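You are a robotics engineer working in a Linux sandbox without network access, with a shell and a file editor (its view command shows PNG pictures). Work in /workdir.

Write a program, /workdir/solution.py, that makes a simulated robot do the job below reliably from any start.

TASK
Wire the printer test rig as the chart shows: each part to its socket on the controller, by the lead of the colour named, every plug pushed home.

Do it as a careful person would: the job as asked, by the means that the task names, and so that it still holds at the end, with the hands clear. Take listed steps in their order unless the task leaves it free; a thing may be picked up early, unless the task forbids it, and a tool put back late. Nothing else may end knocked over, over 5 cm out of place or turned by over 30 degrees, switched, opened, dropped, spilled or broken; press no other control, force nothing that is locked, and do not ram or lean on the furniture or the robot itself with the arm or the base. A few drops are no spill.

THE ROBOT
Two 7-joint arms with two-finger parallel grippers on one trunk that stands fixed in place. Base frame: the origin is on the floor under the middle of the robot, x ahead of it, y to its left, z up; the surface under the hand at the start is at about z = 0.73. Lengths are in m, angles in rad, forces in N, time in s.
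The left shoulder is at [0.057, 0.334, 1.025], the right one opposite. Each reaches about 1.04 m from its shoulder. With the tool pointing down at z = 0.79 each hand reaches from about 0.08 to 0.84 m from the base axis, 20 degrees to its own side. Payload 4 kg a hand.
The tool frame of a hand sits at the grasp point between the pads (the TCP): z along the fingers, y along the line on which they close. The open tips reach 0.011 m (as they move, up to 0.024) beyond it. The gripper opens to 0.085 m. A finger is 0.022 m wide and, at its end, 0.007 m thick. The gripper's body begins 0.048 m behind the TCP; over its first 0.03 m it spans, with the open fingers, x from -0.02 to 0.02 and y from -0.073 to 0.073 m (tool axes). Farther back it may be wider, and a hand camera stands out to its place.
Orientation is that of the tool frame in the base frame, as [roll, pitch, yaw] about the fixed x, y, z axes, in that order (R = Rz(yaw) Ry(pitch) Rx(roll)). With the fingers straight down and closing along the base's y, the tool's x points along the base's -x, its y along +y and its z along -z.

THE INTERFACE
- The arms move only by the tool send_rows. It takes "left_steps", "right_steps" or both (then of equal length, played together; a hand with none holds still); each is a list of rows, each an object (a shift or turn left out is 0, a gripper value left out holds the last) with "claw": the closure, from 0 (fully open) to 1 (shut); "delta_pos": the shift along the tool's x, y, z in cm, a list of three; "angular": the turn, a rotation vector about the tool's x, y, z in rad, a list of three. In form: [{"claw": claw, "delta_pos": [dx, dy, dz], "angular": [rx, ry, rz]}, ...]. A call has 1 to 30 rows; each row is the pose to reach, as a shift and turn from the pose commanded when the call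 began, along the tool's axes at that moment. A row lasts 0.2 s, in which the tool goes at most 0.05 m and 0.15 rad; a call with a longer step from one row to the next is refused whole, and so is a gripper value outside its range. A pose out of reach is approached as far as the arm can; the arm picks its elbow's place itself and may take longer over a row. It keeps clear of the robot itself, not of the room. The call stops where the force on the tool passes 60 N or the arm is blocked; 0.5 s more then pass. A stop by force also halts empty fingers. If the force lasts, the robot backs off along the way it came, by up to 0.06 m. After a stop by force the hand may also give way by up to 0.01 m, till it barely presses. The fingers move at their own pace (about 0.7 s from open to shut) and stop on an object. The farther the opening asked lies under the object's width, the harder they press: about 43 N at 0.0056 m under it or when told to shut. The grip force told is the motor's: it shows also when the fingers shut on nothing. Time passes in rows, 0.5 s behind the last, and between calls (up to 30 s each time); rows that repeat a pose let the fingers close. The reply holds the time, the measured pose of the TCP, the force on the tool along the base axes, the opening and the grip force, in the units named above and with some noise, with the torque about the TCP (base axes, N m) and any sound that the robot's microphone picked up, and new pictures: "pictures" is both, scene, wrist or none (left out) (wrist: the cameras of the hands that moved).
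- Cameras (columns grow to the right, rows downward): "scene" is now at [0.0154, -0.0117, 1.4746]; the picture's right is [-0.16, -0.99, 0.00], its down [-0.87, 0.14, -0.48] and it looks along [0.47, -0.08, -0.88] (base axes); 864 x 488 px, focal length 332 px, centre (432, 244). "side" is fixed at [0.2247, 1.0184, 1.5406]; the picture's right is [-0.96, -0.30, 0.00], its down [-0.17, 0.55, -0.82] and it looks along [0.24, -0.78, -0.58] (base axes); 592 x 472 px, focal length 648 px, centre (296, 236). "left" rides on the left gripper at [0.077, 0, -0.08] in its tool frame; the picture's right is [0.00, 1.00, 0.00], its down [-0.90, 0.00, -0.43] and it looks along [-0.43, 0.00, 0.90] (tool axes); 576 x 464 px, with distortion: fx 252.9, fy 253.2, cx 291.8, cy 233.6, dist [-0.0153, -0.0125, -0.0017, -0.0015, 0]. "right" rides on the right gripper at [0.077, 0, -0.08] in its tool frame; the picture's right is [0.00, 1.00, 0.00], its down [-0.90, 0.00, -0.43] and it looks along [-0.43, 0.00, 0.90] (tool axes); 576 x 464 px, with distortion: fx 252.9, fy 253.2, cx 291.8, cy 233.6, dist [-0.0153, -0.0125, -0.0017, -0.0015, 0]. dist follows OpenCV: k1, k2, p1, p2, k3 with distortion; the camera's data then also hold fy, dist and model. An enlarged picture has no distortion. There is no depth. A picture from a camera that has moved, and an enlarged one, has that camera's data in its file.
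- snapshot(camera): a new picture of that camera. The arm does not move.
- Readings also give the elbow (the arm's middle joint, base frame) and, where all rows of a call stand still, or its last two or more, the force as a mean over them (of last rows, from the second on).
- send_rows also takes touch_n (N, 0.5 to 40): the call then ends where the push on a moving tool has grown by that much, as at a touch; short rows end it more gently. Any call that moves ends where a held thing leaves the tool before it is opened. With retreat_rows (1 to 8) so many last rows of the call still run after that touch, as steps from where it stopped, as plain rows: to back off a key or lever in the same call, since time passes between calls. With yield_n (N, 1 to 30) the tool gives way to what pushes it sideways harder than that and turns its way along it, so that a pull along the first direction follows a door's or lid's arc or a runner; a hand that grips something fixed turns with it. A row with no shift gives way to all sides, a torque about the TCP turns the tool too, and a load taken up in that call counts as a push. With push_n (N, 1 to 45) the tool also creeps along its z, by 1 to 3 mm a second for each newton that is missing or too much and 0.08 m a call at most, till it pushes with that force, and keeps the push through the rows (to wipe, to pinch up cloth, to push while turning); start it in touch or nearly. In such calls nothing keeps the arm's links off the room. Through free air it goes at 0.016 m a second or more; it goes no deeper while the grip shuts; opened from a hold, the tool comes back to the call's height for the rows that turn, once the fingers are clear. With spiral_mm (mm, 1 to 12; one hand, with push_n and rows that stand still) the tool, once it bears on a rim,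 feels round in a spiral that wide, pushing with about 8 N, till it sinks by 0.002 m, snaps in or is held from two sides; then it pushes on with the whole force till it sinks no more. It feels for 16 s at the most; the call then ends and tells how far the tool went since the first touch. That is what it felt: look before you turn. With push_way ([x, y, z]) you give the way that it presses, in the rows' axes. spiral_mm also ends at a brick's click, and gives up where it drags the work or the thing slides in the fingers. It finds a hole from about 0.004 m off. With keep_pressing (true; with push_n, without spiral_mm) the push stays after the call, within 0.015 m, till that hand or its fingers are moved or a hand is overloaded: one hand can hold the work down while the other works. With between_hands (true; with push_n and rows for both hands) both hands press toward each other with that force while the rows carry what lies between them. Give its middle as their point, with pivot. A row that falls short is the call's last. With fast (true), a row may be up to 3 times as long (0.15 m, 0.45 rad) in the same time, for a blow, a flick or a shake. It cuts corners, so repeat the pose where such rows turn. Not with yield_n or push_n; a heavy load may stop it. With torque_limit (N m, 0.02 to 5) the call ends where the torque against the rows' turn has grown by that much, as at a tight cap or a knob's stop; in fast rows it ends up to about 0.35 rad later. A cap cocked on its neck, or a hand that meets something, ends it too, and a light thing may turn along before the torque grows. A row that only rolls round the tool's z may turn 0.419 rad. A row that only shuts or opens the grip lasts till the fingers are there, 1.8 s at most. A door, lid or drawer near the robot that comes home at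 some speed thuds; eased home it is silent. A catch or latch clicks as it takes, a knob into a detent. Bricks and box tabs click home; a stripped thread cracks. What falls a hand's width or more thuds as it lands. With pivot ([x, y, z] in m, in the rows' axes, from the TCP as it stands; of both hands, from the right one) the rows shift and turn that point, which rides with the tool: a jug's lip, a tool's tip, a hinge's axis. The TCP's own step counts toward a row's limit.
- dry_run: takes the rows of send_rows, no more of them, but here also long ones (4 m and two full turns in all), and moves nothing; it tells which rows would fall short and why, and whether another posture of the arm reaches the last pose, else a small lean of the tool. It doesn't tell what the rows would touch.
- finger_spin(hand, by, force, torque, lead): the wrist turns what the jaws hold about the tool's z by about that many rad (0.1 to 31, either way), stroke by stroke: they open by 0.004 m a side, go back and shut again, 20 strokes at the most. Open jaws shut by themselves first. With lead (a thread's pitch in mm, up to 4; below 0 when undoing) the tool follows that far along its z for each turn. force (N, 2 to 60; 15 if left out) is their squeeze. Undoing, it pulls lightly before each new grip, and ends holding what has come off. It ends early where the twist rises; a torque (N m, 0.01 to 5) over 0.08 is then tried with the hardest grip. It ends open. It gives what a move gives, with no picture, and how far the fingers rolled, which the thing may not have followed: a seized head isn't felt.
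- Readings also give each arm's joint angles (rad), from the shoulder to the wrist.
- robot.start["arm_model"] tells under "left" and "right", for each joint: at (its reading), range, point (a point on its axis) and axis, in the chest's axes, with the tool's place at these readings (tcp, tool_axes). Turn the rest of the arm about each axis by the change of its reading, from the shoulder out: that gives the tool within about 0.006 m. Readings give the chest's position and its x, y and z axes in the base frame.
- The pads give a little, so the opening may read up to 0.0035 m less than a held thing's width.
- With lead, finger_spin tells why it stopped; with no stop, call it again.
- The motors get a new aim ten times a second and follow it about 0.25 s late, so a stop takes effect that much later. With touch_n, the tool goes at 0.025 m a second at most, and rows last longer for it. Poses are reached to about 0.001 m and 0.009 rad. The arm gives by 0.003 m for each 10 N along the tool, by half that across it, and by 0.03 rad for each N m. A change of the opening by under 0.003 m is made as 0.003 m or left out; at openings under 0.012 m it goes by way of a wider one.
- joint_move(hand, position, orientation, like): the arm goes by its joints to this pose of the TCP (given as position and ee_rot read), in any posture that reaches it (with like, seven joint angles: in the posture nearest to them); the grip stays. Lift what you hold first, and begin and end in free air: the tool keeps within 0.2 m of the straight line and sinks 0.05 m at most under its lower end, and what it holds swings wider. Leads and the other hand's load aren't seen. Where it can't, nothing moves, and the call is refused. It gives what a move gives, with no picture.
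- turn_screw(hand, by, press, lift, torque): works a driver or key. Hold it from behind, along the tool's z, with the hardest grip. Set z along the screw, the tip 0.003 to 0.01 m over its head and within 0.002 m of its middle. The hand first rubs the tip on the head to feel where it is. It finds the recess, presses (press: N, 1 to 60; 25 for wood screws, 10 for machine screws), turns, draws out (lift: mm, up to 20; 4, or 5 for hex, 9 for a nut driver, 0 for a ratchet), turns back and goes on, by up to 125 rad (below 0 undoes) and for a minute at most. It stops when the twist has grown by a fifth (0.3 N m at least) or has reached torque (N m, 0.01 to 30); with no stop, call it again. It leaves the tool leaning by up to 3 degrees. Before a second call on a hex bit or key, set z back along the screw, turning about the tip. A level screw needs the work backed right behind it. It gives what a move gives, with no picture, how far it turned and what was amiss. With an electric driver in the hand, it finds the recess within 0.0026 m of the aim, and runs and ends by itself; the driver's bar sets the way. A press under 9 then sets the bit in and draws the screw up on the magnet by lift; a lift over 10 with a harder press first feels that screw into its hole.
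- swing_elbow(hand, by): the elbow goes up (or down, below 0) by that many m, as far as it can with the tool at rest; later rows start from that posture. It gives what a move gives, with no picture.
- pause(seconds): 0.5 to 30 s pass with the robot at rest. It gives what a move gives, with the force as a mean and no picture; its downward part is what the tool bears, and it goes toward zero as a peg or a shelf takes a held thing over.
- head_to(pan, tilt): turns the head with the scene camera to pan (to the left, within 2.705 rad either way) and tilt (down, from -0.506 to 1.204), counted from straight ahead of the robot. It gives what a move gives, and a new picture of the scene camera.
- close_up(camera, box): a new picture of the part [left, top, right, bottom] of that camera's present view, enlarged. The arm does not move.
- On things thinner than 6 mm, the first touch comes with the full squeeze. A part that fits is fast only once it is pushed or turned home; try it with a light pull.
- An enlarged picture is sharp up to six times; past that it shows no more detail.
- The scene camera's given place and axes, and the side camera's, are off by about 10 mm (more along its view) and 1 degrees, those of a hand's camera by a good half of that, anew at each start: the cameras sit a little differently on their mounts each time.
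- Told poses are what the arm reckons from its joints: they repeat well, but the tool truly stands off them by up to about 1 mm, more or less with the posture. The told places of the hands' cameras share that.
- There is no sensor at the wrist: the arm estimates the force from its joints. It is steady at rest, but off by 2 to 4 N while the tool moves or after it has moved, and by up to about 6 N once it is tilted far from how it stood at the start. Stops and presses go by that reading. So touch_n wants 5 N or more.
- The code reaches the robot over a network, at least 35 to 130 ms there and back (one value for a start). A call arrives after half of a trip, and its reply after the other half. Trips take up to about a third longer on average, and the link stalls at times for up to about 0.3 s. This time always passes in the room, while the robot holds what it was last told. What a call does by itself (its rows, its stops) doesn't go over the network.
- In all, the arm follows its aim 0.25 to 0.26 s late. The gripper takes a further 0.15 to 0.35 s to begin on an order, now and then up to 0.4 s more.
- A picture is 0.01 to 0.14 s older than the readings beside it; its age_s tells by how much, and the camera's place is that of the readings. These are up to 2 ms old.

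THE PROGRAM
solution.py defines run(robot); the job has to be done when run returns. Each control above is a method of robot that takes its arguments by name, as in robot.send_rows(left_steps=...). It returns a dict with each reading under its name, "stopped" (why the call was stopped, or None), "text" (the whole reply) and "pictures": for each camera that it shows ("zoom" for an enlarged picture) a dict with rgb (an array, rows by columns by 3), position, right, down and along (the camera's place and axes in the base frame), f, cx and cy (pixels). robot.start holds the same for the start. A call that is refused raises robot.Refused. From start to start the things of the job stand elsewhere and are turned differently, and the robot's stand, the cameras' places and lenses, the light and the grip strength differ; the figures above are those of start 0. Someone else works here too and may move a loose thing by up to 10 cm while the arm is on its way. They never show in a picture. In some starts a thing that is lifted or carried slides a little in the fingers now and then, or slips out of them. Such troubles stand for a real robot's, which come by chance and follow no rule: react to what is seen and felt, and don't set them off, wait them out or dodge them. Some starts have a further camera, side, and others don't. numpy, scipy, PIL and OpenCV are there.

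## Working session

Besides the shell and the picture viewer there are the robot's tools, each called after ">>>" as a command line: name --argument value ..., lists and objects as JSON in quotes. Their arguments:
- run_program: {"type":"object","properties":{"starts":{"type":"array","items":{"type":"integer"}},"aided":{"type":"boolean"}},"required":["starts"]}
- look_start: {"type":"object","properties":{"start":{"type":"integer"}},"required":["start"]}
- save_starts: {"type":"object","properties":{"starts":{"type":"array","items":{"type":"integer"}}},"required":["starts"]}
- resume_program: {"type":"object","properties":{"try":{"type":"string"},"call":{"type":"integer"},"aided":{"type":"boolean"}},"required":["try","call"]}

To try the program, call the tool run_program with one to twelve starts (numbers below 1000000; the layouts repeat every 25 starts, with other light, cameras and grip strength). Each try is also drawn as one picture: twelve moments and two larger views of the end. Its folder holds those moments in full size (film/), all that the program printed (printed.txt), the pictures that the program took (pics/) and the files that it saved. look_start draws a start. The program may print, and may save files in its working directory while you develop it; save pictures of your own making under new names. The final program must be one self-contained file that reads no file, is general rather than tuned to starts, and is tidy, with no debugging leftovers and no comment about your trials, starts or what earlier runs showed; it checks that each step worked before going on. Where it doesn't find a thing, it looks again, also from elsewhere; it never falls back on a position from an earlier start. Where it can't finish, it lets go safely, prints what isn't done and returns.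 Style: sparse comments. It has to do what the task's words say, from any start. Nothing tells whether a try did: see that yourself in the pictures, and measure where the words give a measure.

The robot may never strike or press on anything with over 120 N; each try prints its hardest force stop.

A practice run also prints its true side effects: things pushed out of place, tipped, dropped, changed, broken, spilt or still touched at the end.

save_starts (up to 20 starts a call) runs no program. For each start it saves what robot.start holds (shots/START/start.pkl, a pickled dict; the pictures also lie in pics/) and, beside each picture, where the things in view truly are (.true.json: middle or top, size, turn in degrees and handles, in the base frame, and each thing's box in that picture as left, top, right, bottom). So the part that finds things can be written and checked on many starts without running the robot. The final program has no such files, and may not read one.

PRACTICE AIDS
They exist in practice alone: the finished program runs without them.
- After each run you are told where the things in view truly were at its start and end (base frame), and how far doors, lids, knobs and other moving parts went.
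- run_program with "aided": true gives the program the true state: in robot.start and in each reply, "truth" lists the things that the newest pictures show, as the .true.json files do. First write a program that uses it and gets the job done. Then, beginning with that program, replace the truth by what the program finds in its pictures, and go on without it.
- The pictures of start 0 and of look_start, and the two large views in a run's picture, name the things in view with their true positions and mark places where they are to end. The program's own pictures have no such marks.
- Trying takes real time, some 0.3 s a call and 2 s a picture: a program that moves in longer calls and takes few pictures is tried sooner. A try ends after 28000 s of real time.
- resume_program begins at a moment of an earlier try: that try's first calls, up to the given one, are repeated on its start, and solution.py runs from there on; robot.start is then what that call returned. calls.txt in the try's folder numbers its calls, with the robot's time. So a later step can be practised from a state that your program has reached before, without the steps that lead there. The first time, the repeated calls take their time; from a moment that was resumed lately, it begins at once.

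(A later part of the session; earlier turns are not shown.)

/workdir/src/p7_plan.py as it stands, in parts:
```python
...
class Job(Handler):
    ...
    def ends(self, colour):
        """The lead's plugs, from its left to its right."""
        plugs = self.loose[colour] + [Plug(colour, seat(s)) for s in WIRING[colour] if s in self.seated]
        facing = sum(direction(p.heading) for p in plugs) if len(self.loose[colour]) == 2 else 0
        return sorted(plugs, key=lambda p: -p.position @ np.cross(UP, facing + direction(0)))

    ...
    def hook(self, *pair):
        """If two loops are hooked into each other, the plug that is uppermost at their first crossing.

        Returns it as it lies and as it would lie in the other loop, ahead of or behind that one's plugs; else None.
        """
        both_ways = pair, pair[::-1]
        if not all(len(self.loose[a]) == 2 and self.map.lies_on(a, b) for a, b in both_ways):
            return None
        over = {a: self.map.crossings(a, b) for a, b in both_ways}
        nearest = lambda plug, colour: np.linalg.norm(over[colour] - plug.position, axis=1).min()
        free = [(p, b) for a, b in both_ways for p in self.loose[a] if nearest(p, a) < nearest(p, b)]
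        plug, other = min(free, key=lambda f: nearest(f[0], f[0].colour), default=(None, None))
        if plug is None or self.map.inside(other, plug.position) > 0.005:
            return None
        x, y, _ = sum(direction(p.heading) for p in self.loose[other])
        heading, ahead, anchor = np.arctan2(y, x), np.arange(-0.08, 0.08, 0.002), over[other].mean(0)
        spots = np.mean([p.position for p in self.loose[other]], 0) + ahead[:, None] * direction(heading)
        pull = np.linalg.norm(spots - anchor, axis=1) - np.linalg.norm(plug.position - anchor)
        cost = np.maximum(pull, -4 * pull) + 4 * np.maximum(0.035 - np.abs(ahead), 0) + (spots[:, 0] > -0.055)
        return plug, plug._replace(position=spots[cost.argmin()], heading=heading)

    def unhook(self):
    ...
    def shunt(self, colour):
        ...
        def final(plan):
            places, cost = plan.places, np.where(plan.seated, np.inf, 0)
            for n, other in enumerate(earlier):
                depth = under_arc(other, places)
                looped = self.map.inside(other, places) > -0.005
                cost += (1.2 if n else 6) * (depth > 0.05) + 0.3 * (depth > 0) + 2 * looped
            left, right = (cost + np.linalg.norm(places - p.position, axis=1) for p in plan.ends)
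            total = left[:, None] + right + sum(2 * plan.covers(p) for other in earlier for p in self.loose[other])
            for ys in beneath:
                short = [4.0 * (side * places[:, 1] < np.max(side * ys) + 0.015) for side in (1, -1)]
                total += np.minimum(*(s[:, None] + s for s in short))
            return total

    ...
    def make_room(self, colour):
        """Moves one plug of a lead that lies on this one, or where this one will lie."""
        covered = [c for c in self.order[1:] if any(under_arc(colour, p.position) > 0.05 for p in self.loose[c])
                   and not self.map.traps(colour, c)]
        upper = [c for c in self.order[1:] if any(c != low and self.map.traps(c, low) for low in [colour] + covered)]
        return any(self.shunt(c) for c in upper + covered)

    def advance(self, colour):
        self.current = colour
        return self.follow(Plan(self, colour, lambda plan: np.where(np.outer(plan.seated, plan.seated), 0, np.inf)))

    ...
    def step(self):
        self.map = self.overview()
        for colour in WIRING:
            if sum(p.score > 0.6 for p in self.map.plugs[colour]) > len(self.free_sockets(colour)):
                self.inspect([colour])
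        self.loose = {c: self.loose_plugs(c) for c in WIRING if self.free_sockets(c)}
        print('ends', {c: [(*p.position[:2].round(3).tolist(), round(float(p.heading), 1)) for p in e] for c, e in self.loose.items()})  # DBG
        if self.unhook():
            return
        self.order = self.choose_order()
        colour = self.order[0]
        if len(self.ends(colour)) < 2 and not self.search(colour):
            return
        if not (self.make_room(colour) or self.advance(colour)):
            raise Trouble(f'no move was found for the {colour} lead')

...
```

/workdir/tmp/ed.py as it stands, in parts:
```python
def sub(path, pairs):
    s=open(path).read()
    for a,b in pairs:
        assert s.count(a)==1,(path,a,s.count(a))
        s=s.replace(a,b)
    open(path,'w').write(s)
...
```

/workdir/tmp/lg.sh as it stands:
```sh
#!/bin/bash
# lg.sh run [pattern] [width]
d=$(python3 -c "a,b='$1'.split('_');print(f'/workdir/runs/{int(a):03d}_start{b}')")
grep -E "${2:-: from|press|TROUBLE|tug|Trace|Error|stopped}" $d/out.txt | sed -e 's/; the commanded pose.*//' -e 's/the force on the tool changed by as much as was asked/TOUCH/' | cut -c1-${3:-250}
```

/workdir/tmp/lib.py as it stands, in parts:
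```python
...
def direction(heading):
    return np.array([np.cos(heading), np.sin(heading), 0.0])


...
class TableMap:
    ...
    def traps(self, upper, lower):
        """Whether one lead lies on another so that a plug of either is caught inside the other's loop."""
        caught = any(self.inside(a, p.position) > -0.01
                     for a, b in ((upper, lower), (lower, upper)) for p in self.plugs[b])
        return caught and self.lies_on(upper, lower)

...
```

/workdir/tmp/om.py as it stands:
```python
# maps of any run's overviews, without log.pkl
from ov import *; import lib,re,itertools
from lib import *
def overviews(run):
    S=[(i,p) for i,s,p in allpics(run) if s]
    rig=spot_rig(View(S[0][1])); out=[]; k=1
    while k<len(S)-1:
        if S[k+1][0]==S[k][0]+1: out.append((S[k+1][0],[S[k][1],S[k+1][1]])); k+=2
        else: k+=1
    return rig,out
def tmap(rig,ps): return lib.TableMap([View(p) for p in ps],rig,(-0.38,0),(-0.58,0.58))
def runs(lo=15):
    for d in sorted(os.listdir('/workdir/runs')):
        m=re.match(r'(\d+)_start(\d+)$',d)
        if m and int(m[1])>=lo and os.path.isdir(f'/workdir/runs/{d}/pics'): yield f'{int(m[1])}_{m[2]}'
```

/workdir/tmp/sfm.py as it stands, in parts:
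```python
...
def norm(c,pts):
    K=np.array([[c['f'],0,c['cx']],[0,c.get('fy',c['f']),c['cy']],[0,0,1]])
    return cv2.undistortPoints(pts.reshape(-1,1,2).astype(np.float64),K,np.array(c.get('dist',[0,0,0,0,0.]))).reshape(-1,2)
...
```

```bash
cd /workdir/tmp; cat ov2.py; ls /workdir/runs | tail -20; bash lg.sh 26_56 "from|TROUBLE|hop|tug" 160 | head -50; bash lg.sh 26_13 "from|TROUBLE|hop|tug" 160 | head -12;  bash lg.sh 26_53 "from|TROUBLE|hop|tug" 160 | head -12
```

```text
# ov2.py ncol width y0 y1 run:lo-hi ... : overviews in the rig frame
from om import *
ncol,w=map(int,sys.argv[1:3]); y0,y1=map(float,sys.argv[3:5]); ims=[];names=[]
for a in sys.argv[5:]:
    run,l=a.split(':'); lo,hi=map(int,l.split('-')); rig,O=overviews(run)
    g=rig.world(grid(np.arange(0.01,-0.32,-0.0008),np.arange(y1,y0,-0.0008),[0.007]))
    for i,ps in O[1:]:
        if lo<=i<=hi:
            im=np.zeros(g.shape,np.uint8)
            for p in ps: v=View(p); k=v.covers(g,1); im[k]=v.sample(g)[k]
            ims.append(im); names.append(f'{run} {i}')
sheet(ims,ncol=ncol,w=w,names=names)
024_start300
024_start326
024_start378
024_start430
024_start483
024_start509
024_start535
025_start12
025_start13
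025_start14
025_start15
025_start16
025_start17
026_start13
026_start53
026_start56
027_start106
027_start38
027_start63
027_start81
blue: from [-0.107 -0.135] hop to [-0.11  -0.203] h -0.13 call 43
orange: from [-0.151  0.168] to [-0.21  0.15] cost 2.23 call 62 order rgbpyo
orange: from [-0.135  0.239] to [-0.19  0.21] cost 1.41 call 82 order rgbpyo
red: from [-0.117  0.002] to controller X cost 2.52 call 102 order rgbpyo
red: from [-0.096  0.094] to X motor cost 1.06 call 138 order rgbpyo
green: from [-0.211  0.28 ] to Y motor cost 2.88 call 173 order gbpyo
green: from [-0.152  0.348] to controller Y cost 1.32 call 210 order gbpyo
purple: from [-0.098 -0.243] to [-0.07  -0.315] cost 7.68 call 248 order bpyo
purple: from [-0.091 -0.173] to [-0.07  -0.255] cost 8.10 call 268 order bpyo
  tug [-0.182 -0.216  0.007] -2.77 [-0.049 -0.011  0.   ] 0.0023 [-0.0006 -0.0001 -0.0006]
purple: from [-0.14  -0.182] to [-0.07  -0.255] cost 8.17 call 281 order bpyo
  tug [-0.21  -0.214  0.007] -2.72 [-0.048 -0.012  0.   ] 0.003 [ 0.0001 -0.0002 -0.0003]
purple: from [-0.19  -0.183] to [-0.25  -0.255] cost 9.12 call 294 order bpyo
TROUBLE there is no room beside the purple plug call 298 
purple: from [-0.107 -0.312] to [-0.19  -0.435] cost 8.92 call 302 order bpyo
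  tug [-0.184 -0.31   0.007] -3.07 [-0.05  -0.002  0.   ] 0.0019 [-0.001  -0.      0.0008]
purple: from [-0.19  -0.183] to [-0.25  -0.255] cost 8.54 call 315 order bpyo
  tug [-0.168 -0.17   0.007] 0.52 [0.035 0.02  0.   ] 0.0118 [-0.0005  0.0005 -0.0004]
purple: from [-0.155 -0.165] to [-0.25  -0.255] cost 8.86 call 329 order bpyo
blue: from [-0.121 -0.213] to [-0.13 -0.12] cost 3.55 call 349 order bpyo
blue: from [-0.125 -0.051] to controller FAN cost 2.51 call 369 order bpyo
blue: from [-0.116 -0.107] to fan cost 1.79 call 406 order bpyo
purple: from [-0.248 -0.251] to feed motor cost 3.11 call 444 order pyo
TROUBLE there is no room beside the purple plug call 452 
purple: from [-0.248 -0.251] to feed motor cost 3.11 call 456 order pyo
  tug [-0.359 -0.284  0.007] -2.36 [-0.045 -0.022  0.   ] 0.003 [-0.0006  0.0002 -0.0002]
purple: from [-0.306 -0.244] to feed motor cost 4.05 call 471 order pyo
purple: from [-0.175 -0.335] to controller FEED cost 1.32 call 518 order pyo
  tug [-0.207 -0.248  0.007] 1.74 [-0.033  0.038  0.   ] 0.0023 [-0.0006  0.0003 -0.0005]
purple: from [-0.256 -0.275] to controller FEED cost 1.32 call 533 order pyo
TROUBLE there is no room beside the purple plug call 541 
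purple: from [-0.256 -0.275] to controller FEED cost 1.32 call 545 order pyo
yellow: from [-0.164 -0.288] to Z motor cost 2.44 call 591 order yo
yellow: from [-0.171 -0.356] to controller Z cost 1.29 call 625 order yo
orange: from [-0.198  0.137] to [-0.19 -0.03] cost 4.68 call 663 order o
orange: from [-0.193  0.168] to [-0.21   0.045] cost 3.48 call 683 order o
orange: from [-0.195 -0.029] to controller HEAT cost 2.42 call 703 order o
orange: from [-0.183  0.056] to heater cost 1.86 call 739 order o
purple: from [-0.081 -0.164] hop to [-0.096 -0.064] h 0.26 call 43
orange: from [-0.121  0.243] to [-0.19  0.24] cost 2.23 call 62 order rgbpyo
orange: from [-0.137  0.169] to [-0.19  0.18] cost 1.10 call 82 order rgbpyo
red: from [-0.118  0.045] to controller X cost 2.19 call 102 order rgbpyo
red: from [-0.107  0.122] to X motor cost 1.06 call 140 order rgbpyo
green: from [-0.083  0.339] to Y motor cost 2.40 call 176 order gbpyo
green: from [-0.112  0.38 ] to controller Y cost 1.33 call 211 order gbpyo
blue: from [-0.093 -0.024] to controller FAN cost 2.68 call 248 order bpyo
blue: from [-0.086 -0.102] to fan cost 1.60 call 283 order bpyo
purple: from [-0.093 -0.235] to feed motor cost 2.27 call 321 order pyo
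purple: from [-0.092 -0.076] to controller FEED cost 1.20 call 357 order pyo
yellow: from [-0.1   -0.314] to Z motor cost 2.71 call 395 order yo
red: from [-0.124  0.039] hop to [-0.163 -0.026] h -0.65 call 43
blue: from [-0.148 -0.083] to [-0.09 -0.12] cost 5.53 call 62 order rbpyog
blue: from [-0.109 -0.011] to [-0.09 -0.06] cost 2.28 call 82 order rbpyog
orange: from [-0.122  0.245] to [-0.17   0.285] cost 2.54 call 102 order rbpyog
orange: from [-0.149  0.174] to [-0.19   0.195] cost 1.31 call 122 order rbpyog
red: from [-0.16  -0.032] to controller X cost 2.23 call 142 order rbpyog
red: from [-0.085  0.101] to X motor cost 1.06 call 181 order rbpyog
blue: from [-0.091 -0.061] to controller FAN cost 3.29 call 216 order bpyog
blue: from [-0.091 -0.092] to [-0.09 -0.03] cost 6.77 call 253 order bpyog
blue: from [-0.085 -0.031] to fan cost 1.83 call 273 order bpyog
purple: from [-0.181 -0.208] to feed motor cost 2.32 call 306 order pyog
purple: from [-0.151 -0.131] to controller FEED cost 1.06 call 341 order pyog
```

```bash
cd /workdir/tmp; python3 ov2.py 3 520 -0.45 0.1 26_56:0-14 27_106:0-14 26_53:0-20 && python3 -c "
from om import *
for r in ('26_56','27_106','26_53','26_13'):
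    print(r,[i for i,_ in overviews(r)[1]])"
```

```text
Traceback (most recent call last):
  File "/workdir/tmp/ov2.py", line 12, in <module>
    sheet(ims,ncol=ncol,w=w,names=names)
    ~~~~~^^^^^^^^^^^^^^^^^^^^^^^^^^^^^^^
  File "/workdir/tmp/rl.py", line 31, in sheet
    H=max(i.shape[0] for i in o)
ValueError: max() iterable argument is empty
```

View /workdir/tmp/a.png

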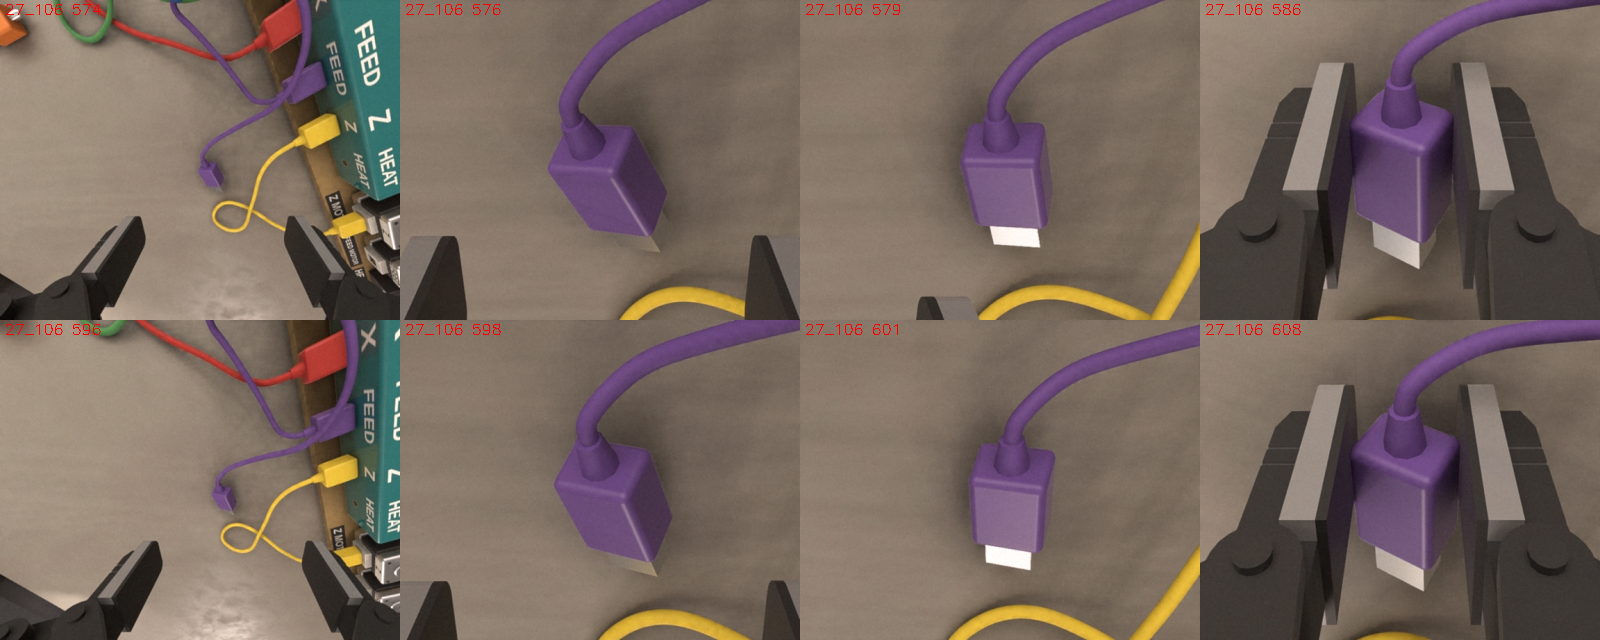

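```bash
cd /workdir/tmp; python3 -c "
from om import *
for r in ('26_56','27_106','26_53','26_13'):
    print(r,[i for i,_ in overviews(r)[1]])"
```

```text
26_56 [47, 49, 73, 97, 121, 161, 199, 240, 281, 303, 317, 330, 339, 353, 368, 389, 410, 449, 489, 501, 517, 566, 581, 594, 641, 676, 715, 736, 757, 794, 887]
27_106 [47, 49, 73, 97, 121, 159, 199, 237, 278, 300, 320, 341, 363, 400, 441, 493, 533, 569, 595, 621, 644, 664, 687, 707, 730, 750, 773, 793, 816, 836, 859, 879, 900, 922, 942, 963, 983, 1018, 1053, 1073, 1095, 1116, 1138, 1158, 1179, 1201]
26_53 [47, 49, 73, 98, 122, 145, 168, 212, 250, 290, 312, 346, 383, 422, 465, 504, 527, 548, 583, 629, 667, 768]
26_13 [47, 49, 98, 122, 164, 242, 282, 319, 359, 397, 437, 476, 513, 534, 555, 590, 687]
```

```bash
cd /workdir/tmp; python3 ov2.py 3 560 -0.45 0.12 26_56:49-73 26_56:240-317 27_106:73-73 27_106:237-341 26_53:49-73
```

```text
(no output)
```

View /workdir/tmp/a.png

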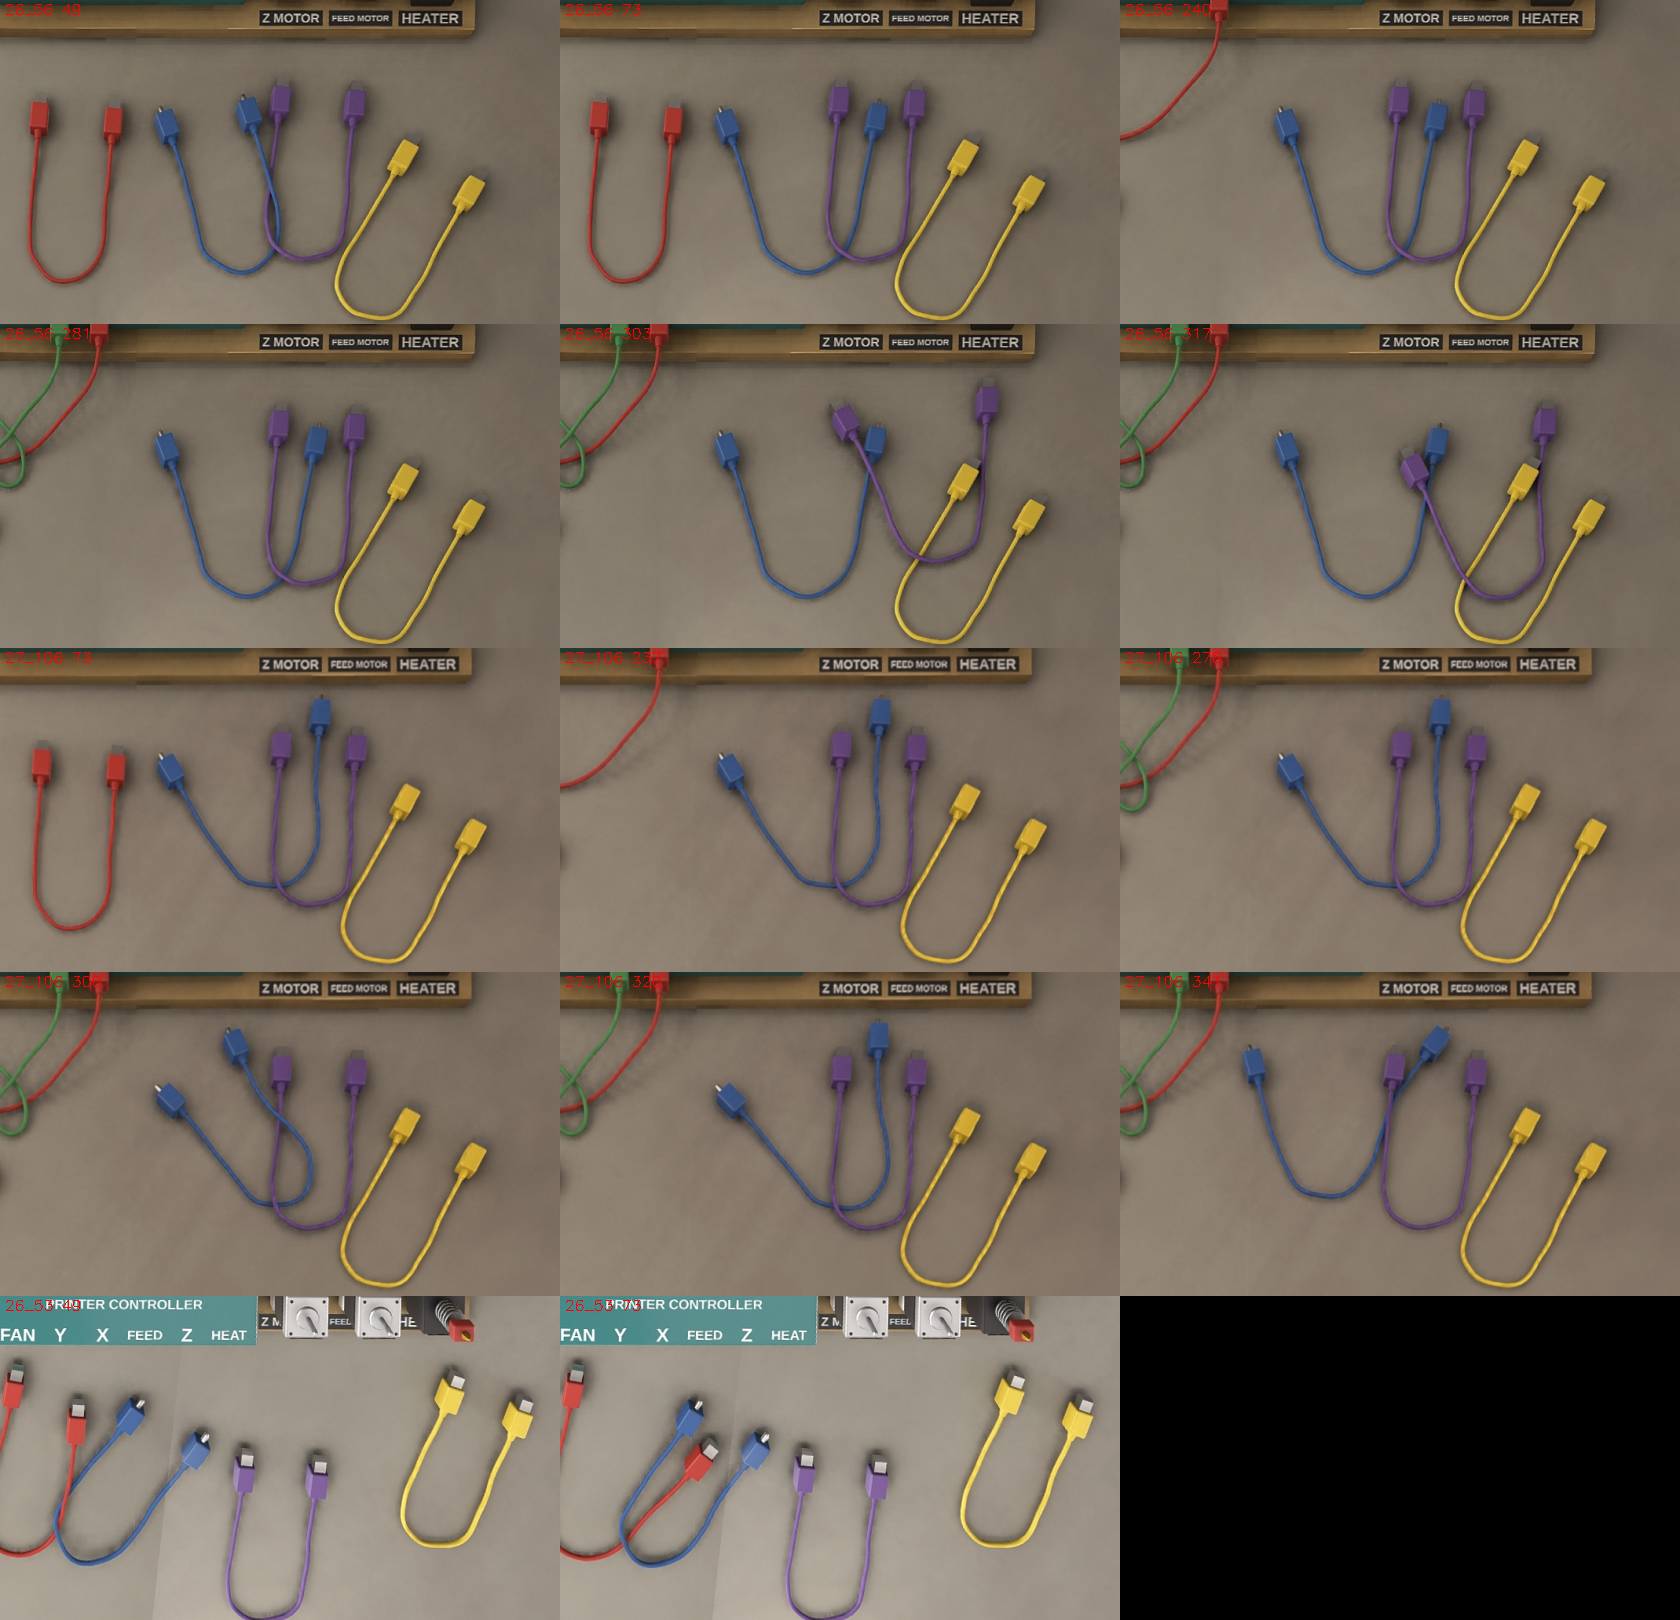

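```bash
cd /workdir; grep -H "grip open" runs/0{1,2}*/out.txt | awk '{ if ($4>0.0205) print $1}' | sort | uniq -c; echo; grep -h "TROUBLE" runs/02*/out.txt | sed -e 's/call.*//' -e 's/\(red\|green\|blue\|purple\|yellow\|orange\)/C/' | sort | uniq -c | sort -rn; cat src/p1_base.py | sed -n 60,232p
```

```text
      2 runs/022_start59/out.txt:
     22 runs/027_start106/out.txt:

     52 TROUBLE injected 
     24 TROUBLE the C plug was not gripped 
     17 TROUBLE a C plug was not found 
     13 TROUBLE there is no room beside the C plug 
      8 TROUBLE the fingers met something beside the C plug 
      5 TROUBLE a cable was not gripped 
      4 TROUBLE the C lead was held up on the way 
      3 TROUBLE the C plug is not where it was seen 
      2 TROUBLE the C plug slipped out of the fingers 
      2 TROUBLE the C plug is not where it was seen
      2 TROUBLE the C plug did not go into the X motor socket 
      2 TROUBLE no place was in reach for the C plug 
      1 TROUBLE the left arm stopped: out of reach 
      1 TROUBLE the C plug points another way 
      1 TROUBLE the C plug is not in the controller FEED socket 
      1 TROUBLE the C plug is not in the controller FAN socket 
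      1 TROUBLE the C plug is not in the Y motor socket 
      1 TROUBLE the C plug in the controller Z socket is not home 
      1 TROUBLE the C plug in the controller X socket is not home 
      1 TROUBLE the C plug in the Z motor socket is not home 
      1 TROUBLE the C plug did not go into the controller Z socket 
      1 TROUBLE the C plug did not go into the Y motor socket 
        self.position = position + axes @ mount[3:]
        return self

    def project(self, points):
        q = (np.asarray(points) - self.position) @ self.axes
        return self.centre + self.f * q[..., :2] / np.maximum(q[..., 2:], 1e-3)

    def cast(self, pixels, z):
        """Where the rays of these pixels meet the level plane at height z."""
        xy = (np.asarray(pixels, float) - self.centre) / self.f
        rays = np.concatenate([xy, np.ones_like(xy[..., :1])], -1) @ self.axes.T
        return self.position + rays * (z - self.position[2]) / np.minimum(rays[..., 2:], -1e-3)

    def covers(self, points, margin=0):
        uv = self.project(points)
        return np.all((uv >= margin) & (uv <= np.array(self.rgb.shape[1::-1]) - 1 - margin), -1)

    def region(self, points):
        hull = cv2.convexHull(np.clip(self.project(points), -1e4, 1e4).astype(np.int32))
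        return cv2.fillConvexPoly(np.zeros(self.rgb.shape[:2], np.uint8), hull, 1) > 0

    def sample(self, points, image=None):
        uv = self.project(points).astype(np.float32)
        return cv2.remap(self.rgb if image is None else image, uv[..., 0], uv[..., 1], cv2.INTER_LINEAR)


def enlarged(robot, camera, whole, points, most=6.0):
    """The closest picture of `camera` that holds all the points; `whole` is its present full view."""
    size = np.array(whole.rgb.shape[1::-1], float)
    uv = whole.project(points).reshape(-1, 2)
    low, high = uv.min(0), uv.max(0)
    half = size / 2 * np.clip(((high - low) / size).max(), 1 / most, 1)
    middle = np.clip((low + high) / 2, half, size - half)
    box = np.round([*(middle - half), *(middle + half)]).astype(int).tolist()
    return robot.close_up(camera=camera, box=box)['pictures']['zoom']


def fit_mount(view, points, pixels):
    """Remounts a view so that it shows the points at these pixels, and returns that mount."""
    prior = np.repeat([0.025, 0.012], 3)
    misfit = lambda mount: np.r_[(view.remount(mount).project(points) - pixels).ravel() / 0.7, mount / prior]
    mount = least_squares(misfit, np.zeros(6), loss='soft_l1', x_scale=0.01).x
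    view.remount(mount)
    return mount


# ---------------------------------------------------------------- arms

Pose = namedtuple('Pose', 'position heading lean roll', defaults=(0.0, 0.0))

PARK_JOINTS = [-1.0, 0.35, -0.64, 1.5, 0.21, 1.37, 1.92]
WRIST_LENGTH = 0.3095
WRIST_REACH = 0.715
FINGER_REACH = 0.0244


def raised(pose, by):
    return pose._replace(position=pose.position + by * UP)


def withdrawn(pose, by):
    return pose._replace(position=pose.position - by * hand_axes(*pose[1:])[:, 2])


def claw_for(opening):
    return float(np.interp(opening, [0.0, 0.0173, 0.034, 0.0592, 0.0852], [1.0, 0.8, 0.6, 0.3, 0.0]))


class Arm:
    def __init__(self, robot, side):
        self.robot, self.side = robot, side
        self.sign = 1 if side == 'left' else -1
        self.shoulder = np.array(robot.start['chest position']) + [0.057, self.sign * 0.334, 0.0]
        self.home = Pose(np.array([0.42, self.sign * 0.55, 1.07]), self.sign * np.pi / 2)
        self.mount = np.zeros(6)
        self.heading = 0.0
        self.read(robot.start)
        self.camera = View(robot.start['pictures'][side])
        self.camera_in_tool = self.axes.T @ self.camera.axes, self.axes.T @ (self.camera.position - self.position)

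    def read(self, reply):
        get = lambda name: reply[f'{self.side}_{name}']
        self.position = np.array(get('position'), float)
        self.axes = Rotation.from_euler('xyz', get('ee_rot')).as_matrix()
        self.force = np.array(reply.get(f'{self.side}_mean force', get('ft_force')), float)
        self.opening = get('opening')
        self.joints = np.array(get('joint angles'))
        y, z = self.axes[:, 1], self.axes[:, 2]
        self.heading += wrap(np.arctan2(-y[0], y[1]) - self.heading)
        self.pose = Pose(self.position, self.heading, np.arcsin(z @ direction(self.heading)), np.arcsin(y[2]))
        return reply

    def wrist(self, pose):
        return pose.position - WRIST_LENGTH * hand_axes(*pose[1:])[:, 2] - self.shoulder

    def middle_heading(self, pose):
        """The heading that is about midway in the travel of the last joint, with the elbow out."""
        x, y, _ = self.wrist(pose).T
        return np.arctan2(y, x) + self.sign * (2.5 + 2.2 * np.maximum(np.hypot(x, y) - 0.56, 0))

    def unwound(self, pose):
        middle = self.middle_heading(pose)
        return pose._replace(heading=middle + wrap(pose.heading - middle))

    def between(self, poses, step, turn):
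        last, out = self.pose, []
        for pose in poses:
            a, b = np.r_[last.position, last[1:]], np.r_[pose.position, pose[1:]]
            count = max(1, np.linalg.norm(b[:3] - a[:3]) / step, np.linalg.norm(b[3:] - a[3:]) / turn)
            out += [Pose(c[:3], *c[3:]) for c in np.linspace(a, b, int(np.ceil(count)) + 1)[1:]]
            last = pose
        return out

    def rows(self, poses):
        return [{'delta_pos': (100 * self.axes.T @ (p.position - self.position)).tolist(),
                 'angular': Rotation.from_matrix(self.axes.T @ hand_axes(*p[1:])).as_rotvec().tolist()} for p in poses]

    def send(self, rows, **options):
        try:
            return self.read(self.robot.send_rows(**{f'{self.side}_steps': rows}, **options))
        except self.robot.Refused as refusal:
            raise Trouble(f'a move of the {self.side} arm was refused: {refusal}') from None

    def reaches(self, poses, slack=0.0):
        if any(np.linalg.norm(self.wrist(p)) > WRIST_REACH + slack for p in poses):
            return False
        try:
            reply = self.robot.dry_run(**{f'{self.side}_steps': self.rows(self.between(poses, 0.25, 0.7))})
        except self.robot.Refused:
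            return False
        return 'short' not in reply['text']

    def move(self, *poses, step=0.04, opening=None, **options):
        """Goes through the poses. Returns why it stopped on the way, or None."""
        path = self.between(poses, step, 0.12)
        while path:
            part, path = path[:22], path[22:]
            rows = self.rows(part if path else part + part[-1:])
            if opening is not None:
                rows[0]['claw'] = claw_for(opening)
            self.heading = part[len(part) // 2].heading
            reply = self.send(rows, **options)
            if reply['stopped']:
                return reply['stopped']
            if np.linalg.norm(self.position - part[-1].position) > 0.02 or abs(self.heading - part[-1].heading) > 0.15:
                return 'out of reach'
        return None

    def go(self, *poses, **options):
        reason = self.move(*poses, **options)
        if reason:
            raise Trouble(f'the {self.side} arm stopped: {reason}')

    def nudge(self, shift, turn, pivot):
        """Shifts and turns the commanded pose a little, keeping whatever load is on the tool, and rests there."""
        row = {'delta_pos': (100 * self.axes.T @ shift).tolist(), 'angular': (self.axes.T @ turn).tolist()}
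        return self.send([row] * 3, pivot=pivot.tolist())

    def grip(self, opening):
        return self.send([{'claw': claw_for(opening)}] * 3)

    def look(self, points, most=4.0):
        axes, position = self.camera_in_tool
        self.camera.told = self.axes @ axes, self.position + self.axes @ position
        return View(enlarged(self.robot, self.side, self.camera.remount(self.mount), points, most), self.mount)

    def take_home_posture(self):
        self.go(self.pose._replace(position=np.r_[self.position[:2], max(self.position[2], self.home.position[2])]))
        turn = Rotation.from_matrix(hand_axes(self.home.heading)).as_euler('xyz')
        self.heading = self.home.heading
        self.read(self.robot.joint_move(hand=self.side, position=self.home.position.tolist(),
                                        orientation=turn.tolist(), like=PARK_JOINTS))
```

```bash
cd /workdir/tmp; cat > x.py <<'EOF'
from ed import *
P='/workdir/src/p7_plan.py'
sub(P,[
("""        Returns it as it lies and as it would lie in the other loop, ahead of or behind that one's plugs; else None.
""","""        Returns it as it lies and as it would lie in the other loop, behind that one's plugs; else None.
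"""),
("""        heading, ahead, anchor = np.arctan2(y, x), np.arange(-0.08, 0.08, 0.002), over[other].mean(0)
        spots = np.mean([p.position for p in self.loose[other]], 0) + ahead[:, None] * direction(heading)
        pull = np.linalg.norm(spots - anchor, axis=1) - np.linalg.norm(plug.position - anchor)
        cost = np.maximum(pull, -4 * pull) + 4 * np.maximum(0.035 - np.abs(ahead), 0) + (spots[:, 0] > -0.055)
        return plug, plug._replace(position=spots[cost.argmin()], heading=heading)
""","""        mouth, heading = np.mean([p.position for p in self.loose[other]], 0), np.arctan2(y, x)
        return plug, plug._replace(position=mouth - 0.045 * direction(heading), heading=heading)
"""),
("short = [4.0 * (side","short = [10.0 * (side"),
("""        if not (self.make_room(colour) or self.advance(colour)):
""","""        above = [c for c in self.order[1:] if self.map.traps(c, colour) and len(self.ends(c)) == 2]
        if not (self.make_room(colour) or any(self.advance(c) for c in above + [colour])):
"""),
])
EOF
python3 x.py; cd ..; bash tmp/build.sh; grep -n "def advance" -A4 src/p7_plan.py; cat src/dev.py
```

```text
333:    def advance(self, colour):
334-        self.current = colour
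335-        return self.follow(Plan(self, colour, lambda plan: np.where(np.outer(plan.seated, plan.seated), 0, np.inf)))
336-
337-    def hover_at(self, socket):

# ---- development harness
import pickle as _pk, traceback as _tb
class _Proxy:
    def __init__(s, r):
        s._r = r; s.start = r.start; s.Refused = r.Refused; s.n = 0
        s._f = open('log.pkl', 'wb'); s._put('start', {}, r.start)
    def _put(s, name, kw, d):
        e = dict(d) if isinstance(d, dict) else d
        if isinstance(e, dict) and e.get('pictures'):
            e['pictures'] = {k: {a: b for a, b in v.items() if a != 'rgb'} for k, v in e['pictures'].items()}
        _pk.dump((name, kw, e), s._f); s._f.flush()
    def __getattr__(s, name):
        def call(**kw):
            s.n += 1
            try:
                d = getattr(s._r, name)(**kw)
            except s.Refused as x:
                s._put(name, kw, 'REFUSED ' + str(x)); print('#', s.n, name, 'REFUSED', x); raise
            s._put(name, kw, d)
            if name not in ('close_up', 'dry_run'):
                t = [l for l in d['text'].split('\n') if not l.startswith(('left_', 'right_', 'chest', 'head', 'time_s', 'left joints', 'right joints'))]
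                if t: print('   #', s.n, name, ' | '.join(t)[:300])
            return d
        return call
_run = run
def run(robot):
    global PROXY
    PROXY = _Proxy(robot)
    import sys
    out = sys.stdout; sys.stdout = open('out.txt', 'w', buffering=1)
    try:
        _run(PROXY)
    except Exception:
        print(_tb.format_exc())
    finally:
        sys.stdout.close(); sys.stdout = out
    print(open('out.txt').read().strip().split('\n')[-1][:200])
```

```bash
cd /workdir/tmp; cat om.py q8.py; bash lg.sh 26_56 "^ends|from" 220 | head -8
```

```text
# maps of any run's overviews, without log.pkl
from ov import *; import lib,re,itertools
from lib import *
def overviews(run):
    S=[(i,p) for i,s,p in allpics(run) if s]
    rig=spot_rig(View(S[0][1])); out=[]; k=1
    while k<len(S)-1:
        if S[k+1][0]==S[k][0]+1: out.append((S[k+1][0],[S[k][1],S[k+1][1]])); k+=2
        else: k+=1
    return rig,out
def tmap(rig,ps): return lib.TableMap([View(p) for p in ps],rig,(-0.38,0),(-0.58,0.58))
def runs(lo=15):
    for d in sorted(os.listdir('/workdir/runs')):
        m=re.match(r'(\d+)_start(\d+)$',d)
        if m and int(m[1])>=lo and os.path.isdir(f'/workdir/runs/{d}/pics'): yield f'{int(m[1])}_{m[2]}'
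from om import *
class Fake:
    start=load('24_181')[0][2]
for run in sorted(runs(19),key=lambda r:int(r.split('_')[1])%25):
    try: rig,O=overviews(run); m=tmap(rig,O[0][1])
    except Exception as e: continue
    j=Job(Fake); j.rig=rig; j.map=m; j.loose={c:j.loose_plugs(c) for c in WIRING}
    for pair in itertools.combinations(WIRING,2):
        h=j.hook(*pair)
        if h: print(run,pair,h[0].colour,h[0].position.round(3),round(h[0].heading,2),'->',h[1].position.round(3),round(h[1].heading,2),[p.position[:2].round(3) for c in pair if c!=h[0].colour for p in j.loose[c]])
ends {'blue': [(-0.12, -0.052, 0.4), (-0.107, -0.135, 0.4)], 'red': [(-0.112, 0.078, -0.1), (-0.117, 0.002, -0.1)], 'green': [(-0.211, 0.28, -0.5), (-0.179, 0.348, -0.5)], 'yellow': [(-0.186, -0.36, -0.5), (-0.15, -0.293
blue: from [-0.107 -0.135] hop to [-0.11  -0.203] h -0.13 call 43
ends {'blue': [(-0.119, -0.052, 0.4), (-0.112, -0.203, -0.1)], 'red': [(-0.112, 0.078, -0.1), (-0.117, 0.003, -0.1)], 'green': [(-0.211, 0.28, -0.5), (-0.179, 0.348, -0.5)], 'yellow': [(-0.186, -0.36, -0.5), (-0.15, -0.2
orange: from [-0.151  0.168] to [-0.21  0.15] cost 2.23 call 62 order rgbpyo
ends {'blue': [(-0.119, -0.052, 0.4), (-0.112, -0.203, -0.1)], 'red': [(-0.112, 0.078, -0.1), (-0.117, 0.002, -0.1)], 'green': [(-0.211, 0.28, -0.5), (-0.179, 0.348, -0.5)], 'yellow': [(-0.186, -0.36, -0.5), (-0.15, -0.2
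orange: from [-0.135  0.239] to [-0.19  0.21] cost 1.41 call 82 order rgbpyo
ends {'blue': [(-0.119, -0.052, 0.4), (-0.112, -0.203, -0.1)], 'red': [(-0.112, 0.078, -0.1), (-0.117, 0.002, -0.1)], 'green': [(-0.211, 0.28, -0.5), (-0.179, 0.348, -0.5)], 'yellow': [(-0.186, -0.36, -0.5), (-0.15, -0.2
red: from [-0.117  0.002] to controller X cost 2.52 call 102 order rgbpyo
```

>>> run_program --starts '[131,88,78]'

```text
start 131: the program ran to its end; ended at 1087 s after 673 calls; force stops 0; side effects: none; picture: runs/028_start131/film.png
truly, at the start (base frame, m): blue test lead middle [0.485, -0.153, 0.734]; blue lead plug middle [0.572, -0.082, 0.737], turned -68.0 degrees; blue lead plug middle [0.584, -0.165, 0.738], turned -71.0 degrees; red test lead middle [0.478, 0.018, 0.733]; red lead plug middle [0.581, 0.049, 0.737], turned -94.0 degrees; red lead plug middle [0.575, -0.027, 0.737], turned -94.0 degrees; green test lead middle [0.405, 0.328, 0.733]; green lead plug middle [0.512, 0.319, 0.737], turned -115.0 degrees; green lead plug middle [0.479, 0.25, 0.737], turned -115.0 degrees; yellow test lead middle [0.437, -0.31, 0.733]; yellow lead plug middle [0.542, -0.324, 0.737], turned -118.0 degrees; yellow lead plug middle [0.507, -0.391, 0.737], turned -118.0 degrees; purple test lead middle [0.497, -0.228, 0.734]; purple lead plug middle [0.598, -0.197, 0.737], turned -95.0 degrees; purple lead plug middle [0.595, -0.273, 0.737], turned -94.0 degrees; orange test lead middle [0.452, 0.197, 0.733]
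truly, at the end (base frame, m): blue test lead middle [0.602, 0.177, 0.755]; blue lead plug middle [0.678, 0.07, 0.762], turned -90.0 degrees; blue lead plug middle [0.678, 0.285, 0.758], turned -90.0 degrees; red test lead middle [0.599, 0.102, 0.744]; red lead plug middle [0.68, 0.214, 0.762], turned -90.0 degrees; red lead plug middle [0.679, -0.01, 0.762], turned -90.0 degrees; green test lead middle [0.595, 0.083, 0.748]; green lead plug middle [0.679, 0.03, 0.762], turned -90.0 degrees; green lead plug middle [0.679, 0.144, 0.762], turned -90.0 degrees; yellow test lead middle [0.594, -0.156, 0.753]; yellow lead plug middle [0.679, -0.205, 0.762], turned -91.0 degrees; yellow lead plug middle [0.679, -0.09, 0.762], turned -90.0 degrees; purple test lead middle [0.603, -0.162, 0.751]; purple lead plug middle [0.679, -0.275, 0.762], turned -90.0 degrees; purple lead plug middle [0.679, -0.05, 0.762], turned -90.0 degrees; orange test lead middle [0.601, -0.239, 0.753]
seated 12 proud 0 setbacks 0 steps 21

start 88: the program ran to its end; ended at 945 s after 639 calls; force stops 0; side effects: none; picture: runs/028_start88/film.png
truly, at the start (base frame, m): blue test lead middle [0.515, -0.071, 0.735]; blue lead plug middle [0.597, -0.004, 0.737], turned -73.0 degrees; blue lead plug middle [0.618, -0.076, 0.737], turned -73.0 degrees; red test lead middle [0.474, 0.102, 0.733]; red lead plug middle [0.574, 0.141, 0.737], turned -90.0 degrees; red lead plug middle [0.574, 0.065, 0.737], turned -90.0 degrees; green test lead middle [0.501, 0.353, 0.733]; green lead plug middle [0.576, 0.429, 0.737], turned -65.0 degrees; green lead plug middle [0.608, 0.359, 0.737], turned -65.0 degrees; yellow test lead middle [0.502, -0.351, 0.733]; yellow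 lead plug middle [0.592, -0.294, 0.737], turned -79.0 degrees; yellow lead plug middle [0.607, -0.368, 0.737], turned -79.0 degrees; purple test lead middle [0.507, -0.159, 0.734]; purple lead plug middle [0.611, -0.144, 0.737], turned -103.0 degrees; purple lead plug middle [0.598, -0.217, 0.737], turned -100.0 degrees; orange test lead middle [0.467, 0.243, 0.733]
truly, at the end (base frame, m): blue test lead middle [0.602, 0.228, 0.756]; blue lead plug middle [0.678, 0.12, 0.762], turned -91.0 degrees; blue lead plug middle [0.678, 0.335, 0.759], turned -90.0 degrees; red test lead middle [0.598, 0.153, 0.744]; red lead plug middle [0.68, 0.264, 0.762], turned -90.0 degrees; red lead plug middle [0.679, 0.04, 0.762], turned -92.0 degrees; green test lead middle [0.595, 0.134, 0.748]; green lead plug middle [0.679, 0.08, 0.762], turned -90.0 degrees; green lead plug middle [0.68, 0.194, 0.762], turned -90.0 degrees; yellow test lead middle [0.597, -0.098, 0.748]; yellow lead plug middle [0.679, -0.155, 0.762], turned -91.0 degrees; yellow lead plug middle [0.679, -0.04, 0.762], turned -90.0 degrees; purple test lead middle [0.599, -0.113, 0.744]; purple lead plug middle [0.679, -0.001, 0.762], turned -90.0 degrees; purple lead plug middle [0.679, -0.225, 0.762], turned -91.0 degrees; orange test lead middle [0.601, -0.188, 0.755]
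seated 12 proud 0 setbacks 0 steps 18

start 78: the program ran to its end; ended at 1131 s after 727 calls; force stops 0; side effects: none; picture: runs/028_start78/film.png
truly, at the start (base frame, m): blue test lead middle [0.772, 0.075, 0.735]; blue lead plug middle [0.674, 0.096, 0.737], turned 55.0 degrees; blue lead plug middle [0.71, 0.163, 0.737], turned 56.0 degrees; red test lead middle [0.761, -0.012, 0.734]; red lead plug middle [0.645, -0.024, 0.737], turned 80.0 degrees; red lead plug middle [0.681, 0.04, 0.738], turned 85.0 degrees; green test lead middle [0.709, -0.34, 0.733]; green lead plug middle [0.603, -0.33, 0.737], turned 64.0 degrees; green lead plug middle [0.637, -0.261, 0.737], turned 64.0 degrees; yellow test lead middle [0.757, 0.428, 0.733]; yellow lead plug middle [0.651, 0.425, 0.737], turned 71.0 degrees; yellow lead plug middle [0.676, 0.497, 0.737], turned 71.0 degrees; purple test lead middle [0.836, 0.242, 0.733]; purple lead plug middle [0.733, 0.214, 0.737], turned 84.0 degrees; purple lead plug middle [0.74, 0.289, 0.737], turned 84.0 degrees; orange test lead middle [0.787, -0.164, 0.733]
truly, at the end (base frame, m): blue test lead middle [0.647, -0.128, 0.755]; blue lead plug middle [0.572, -0.02, 0.762], turned 89.0 degrees; blue lead plug middle [0.572, -0.235, 0.758], turned 90.0 degrees; red test lead middle [0.651, -0.052, 0.745]; red lead plug middle [0.571, -0.165, 0.762], turned 90.0 degrees; red lead plug middle [0.571, 0.06, 0.762], turned 89.0 degrees; green test lead middle [0.656, -0.034, 0.75]; green lead plug middle [0.571, 0.02, 0.762], turned 90.0 degrees; green lead plug middle [0.571, -0.095, 0.762], turned 90.0 degrees; yellow test lead middle [0.653, 0.198, 0.748]; yellow lead plug middle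 [0.571, 0.255, 0.762], turned 89.0 degrees; yellow lead plug middle [0.571, 0.14, 0.762], turned 90.0 degrees; purple test lead middle [0.651, 0.213, 0.745]; purple lead plug middle [0.571, 0.1, 0.762], turned 91.0 degrees; purple lead plug middle [0.571, 0.325, 0.762], turned 90.0 degrees; orange test lead middle [0.648, 0.287, 0.756]
seated 12 proud 0 setbacks 0 steps 22
```

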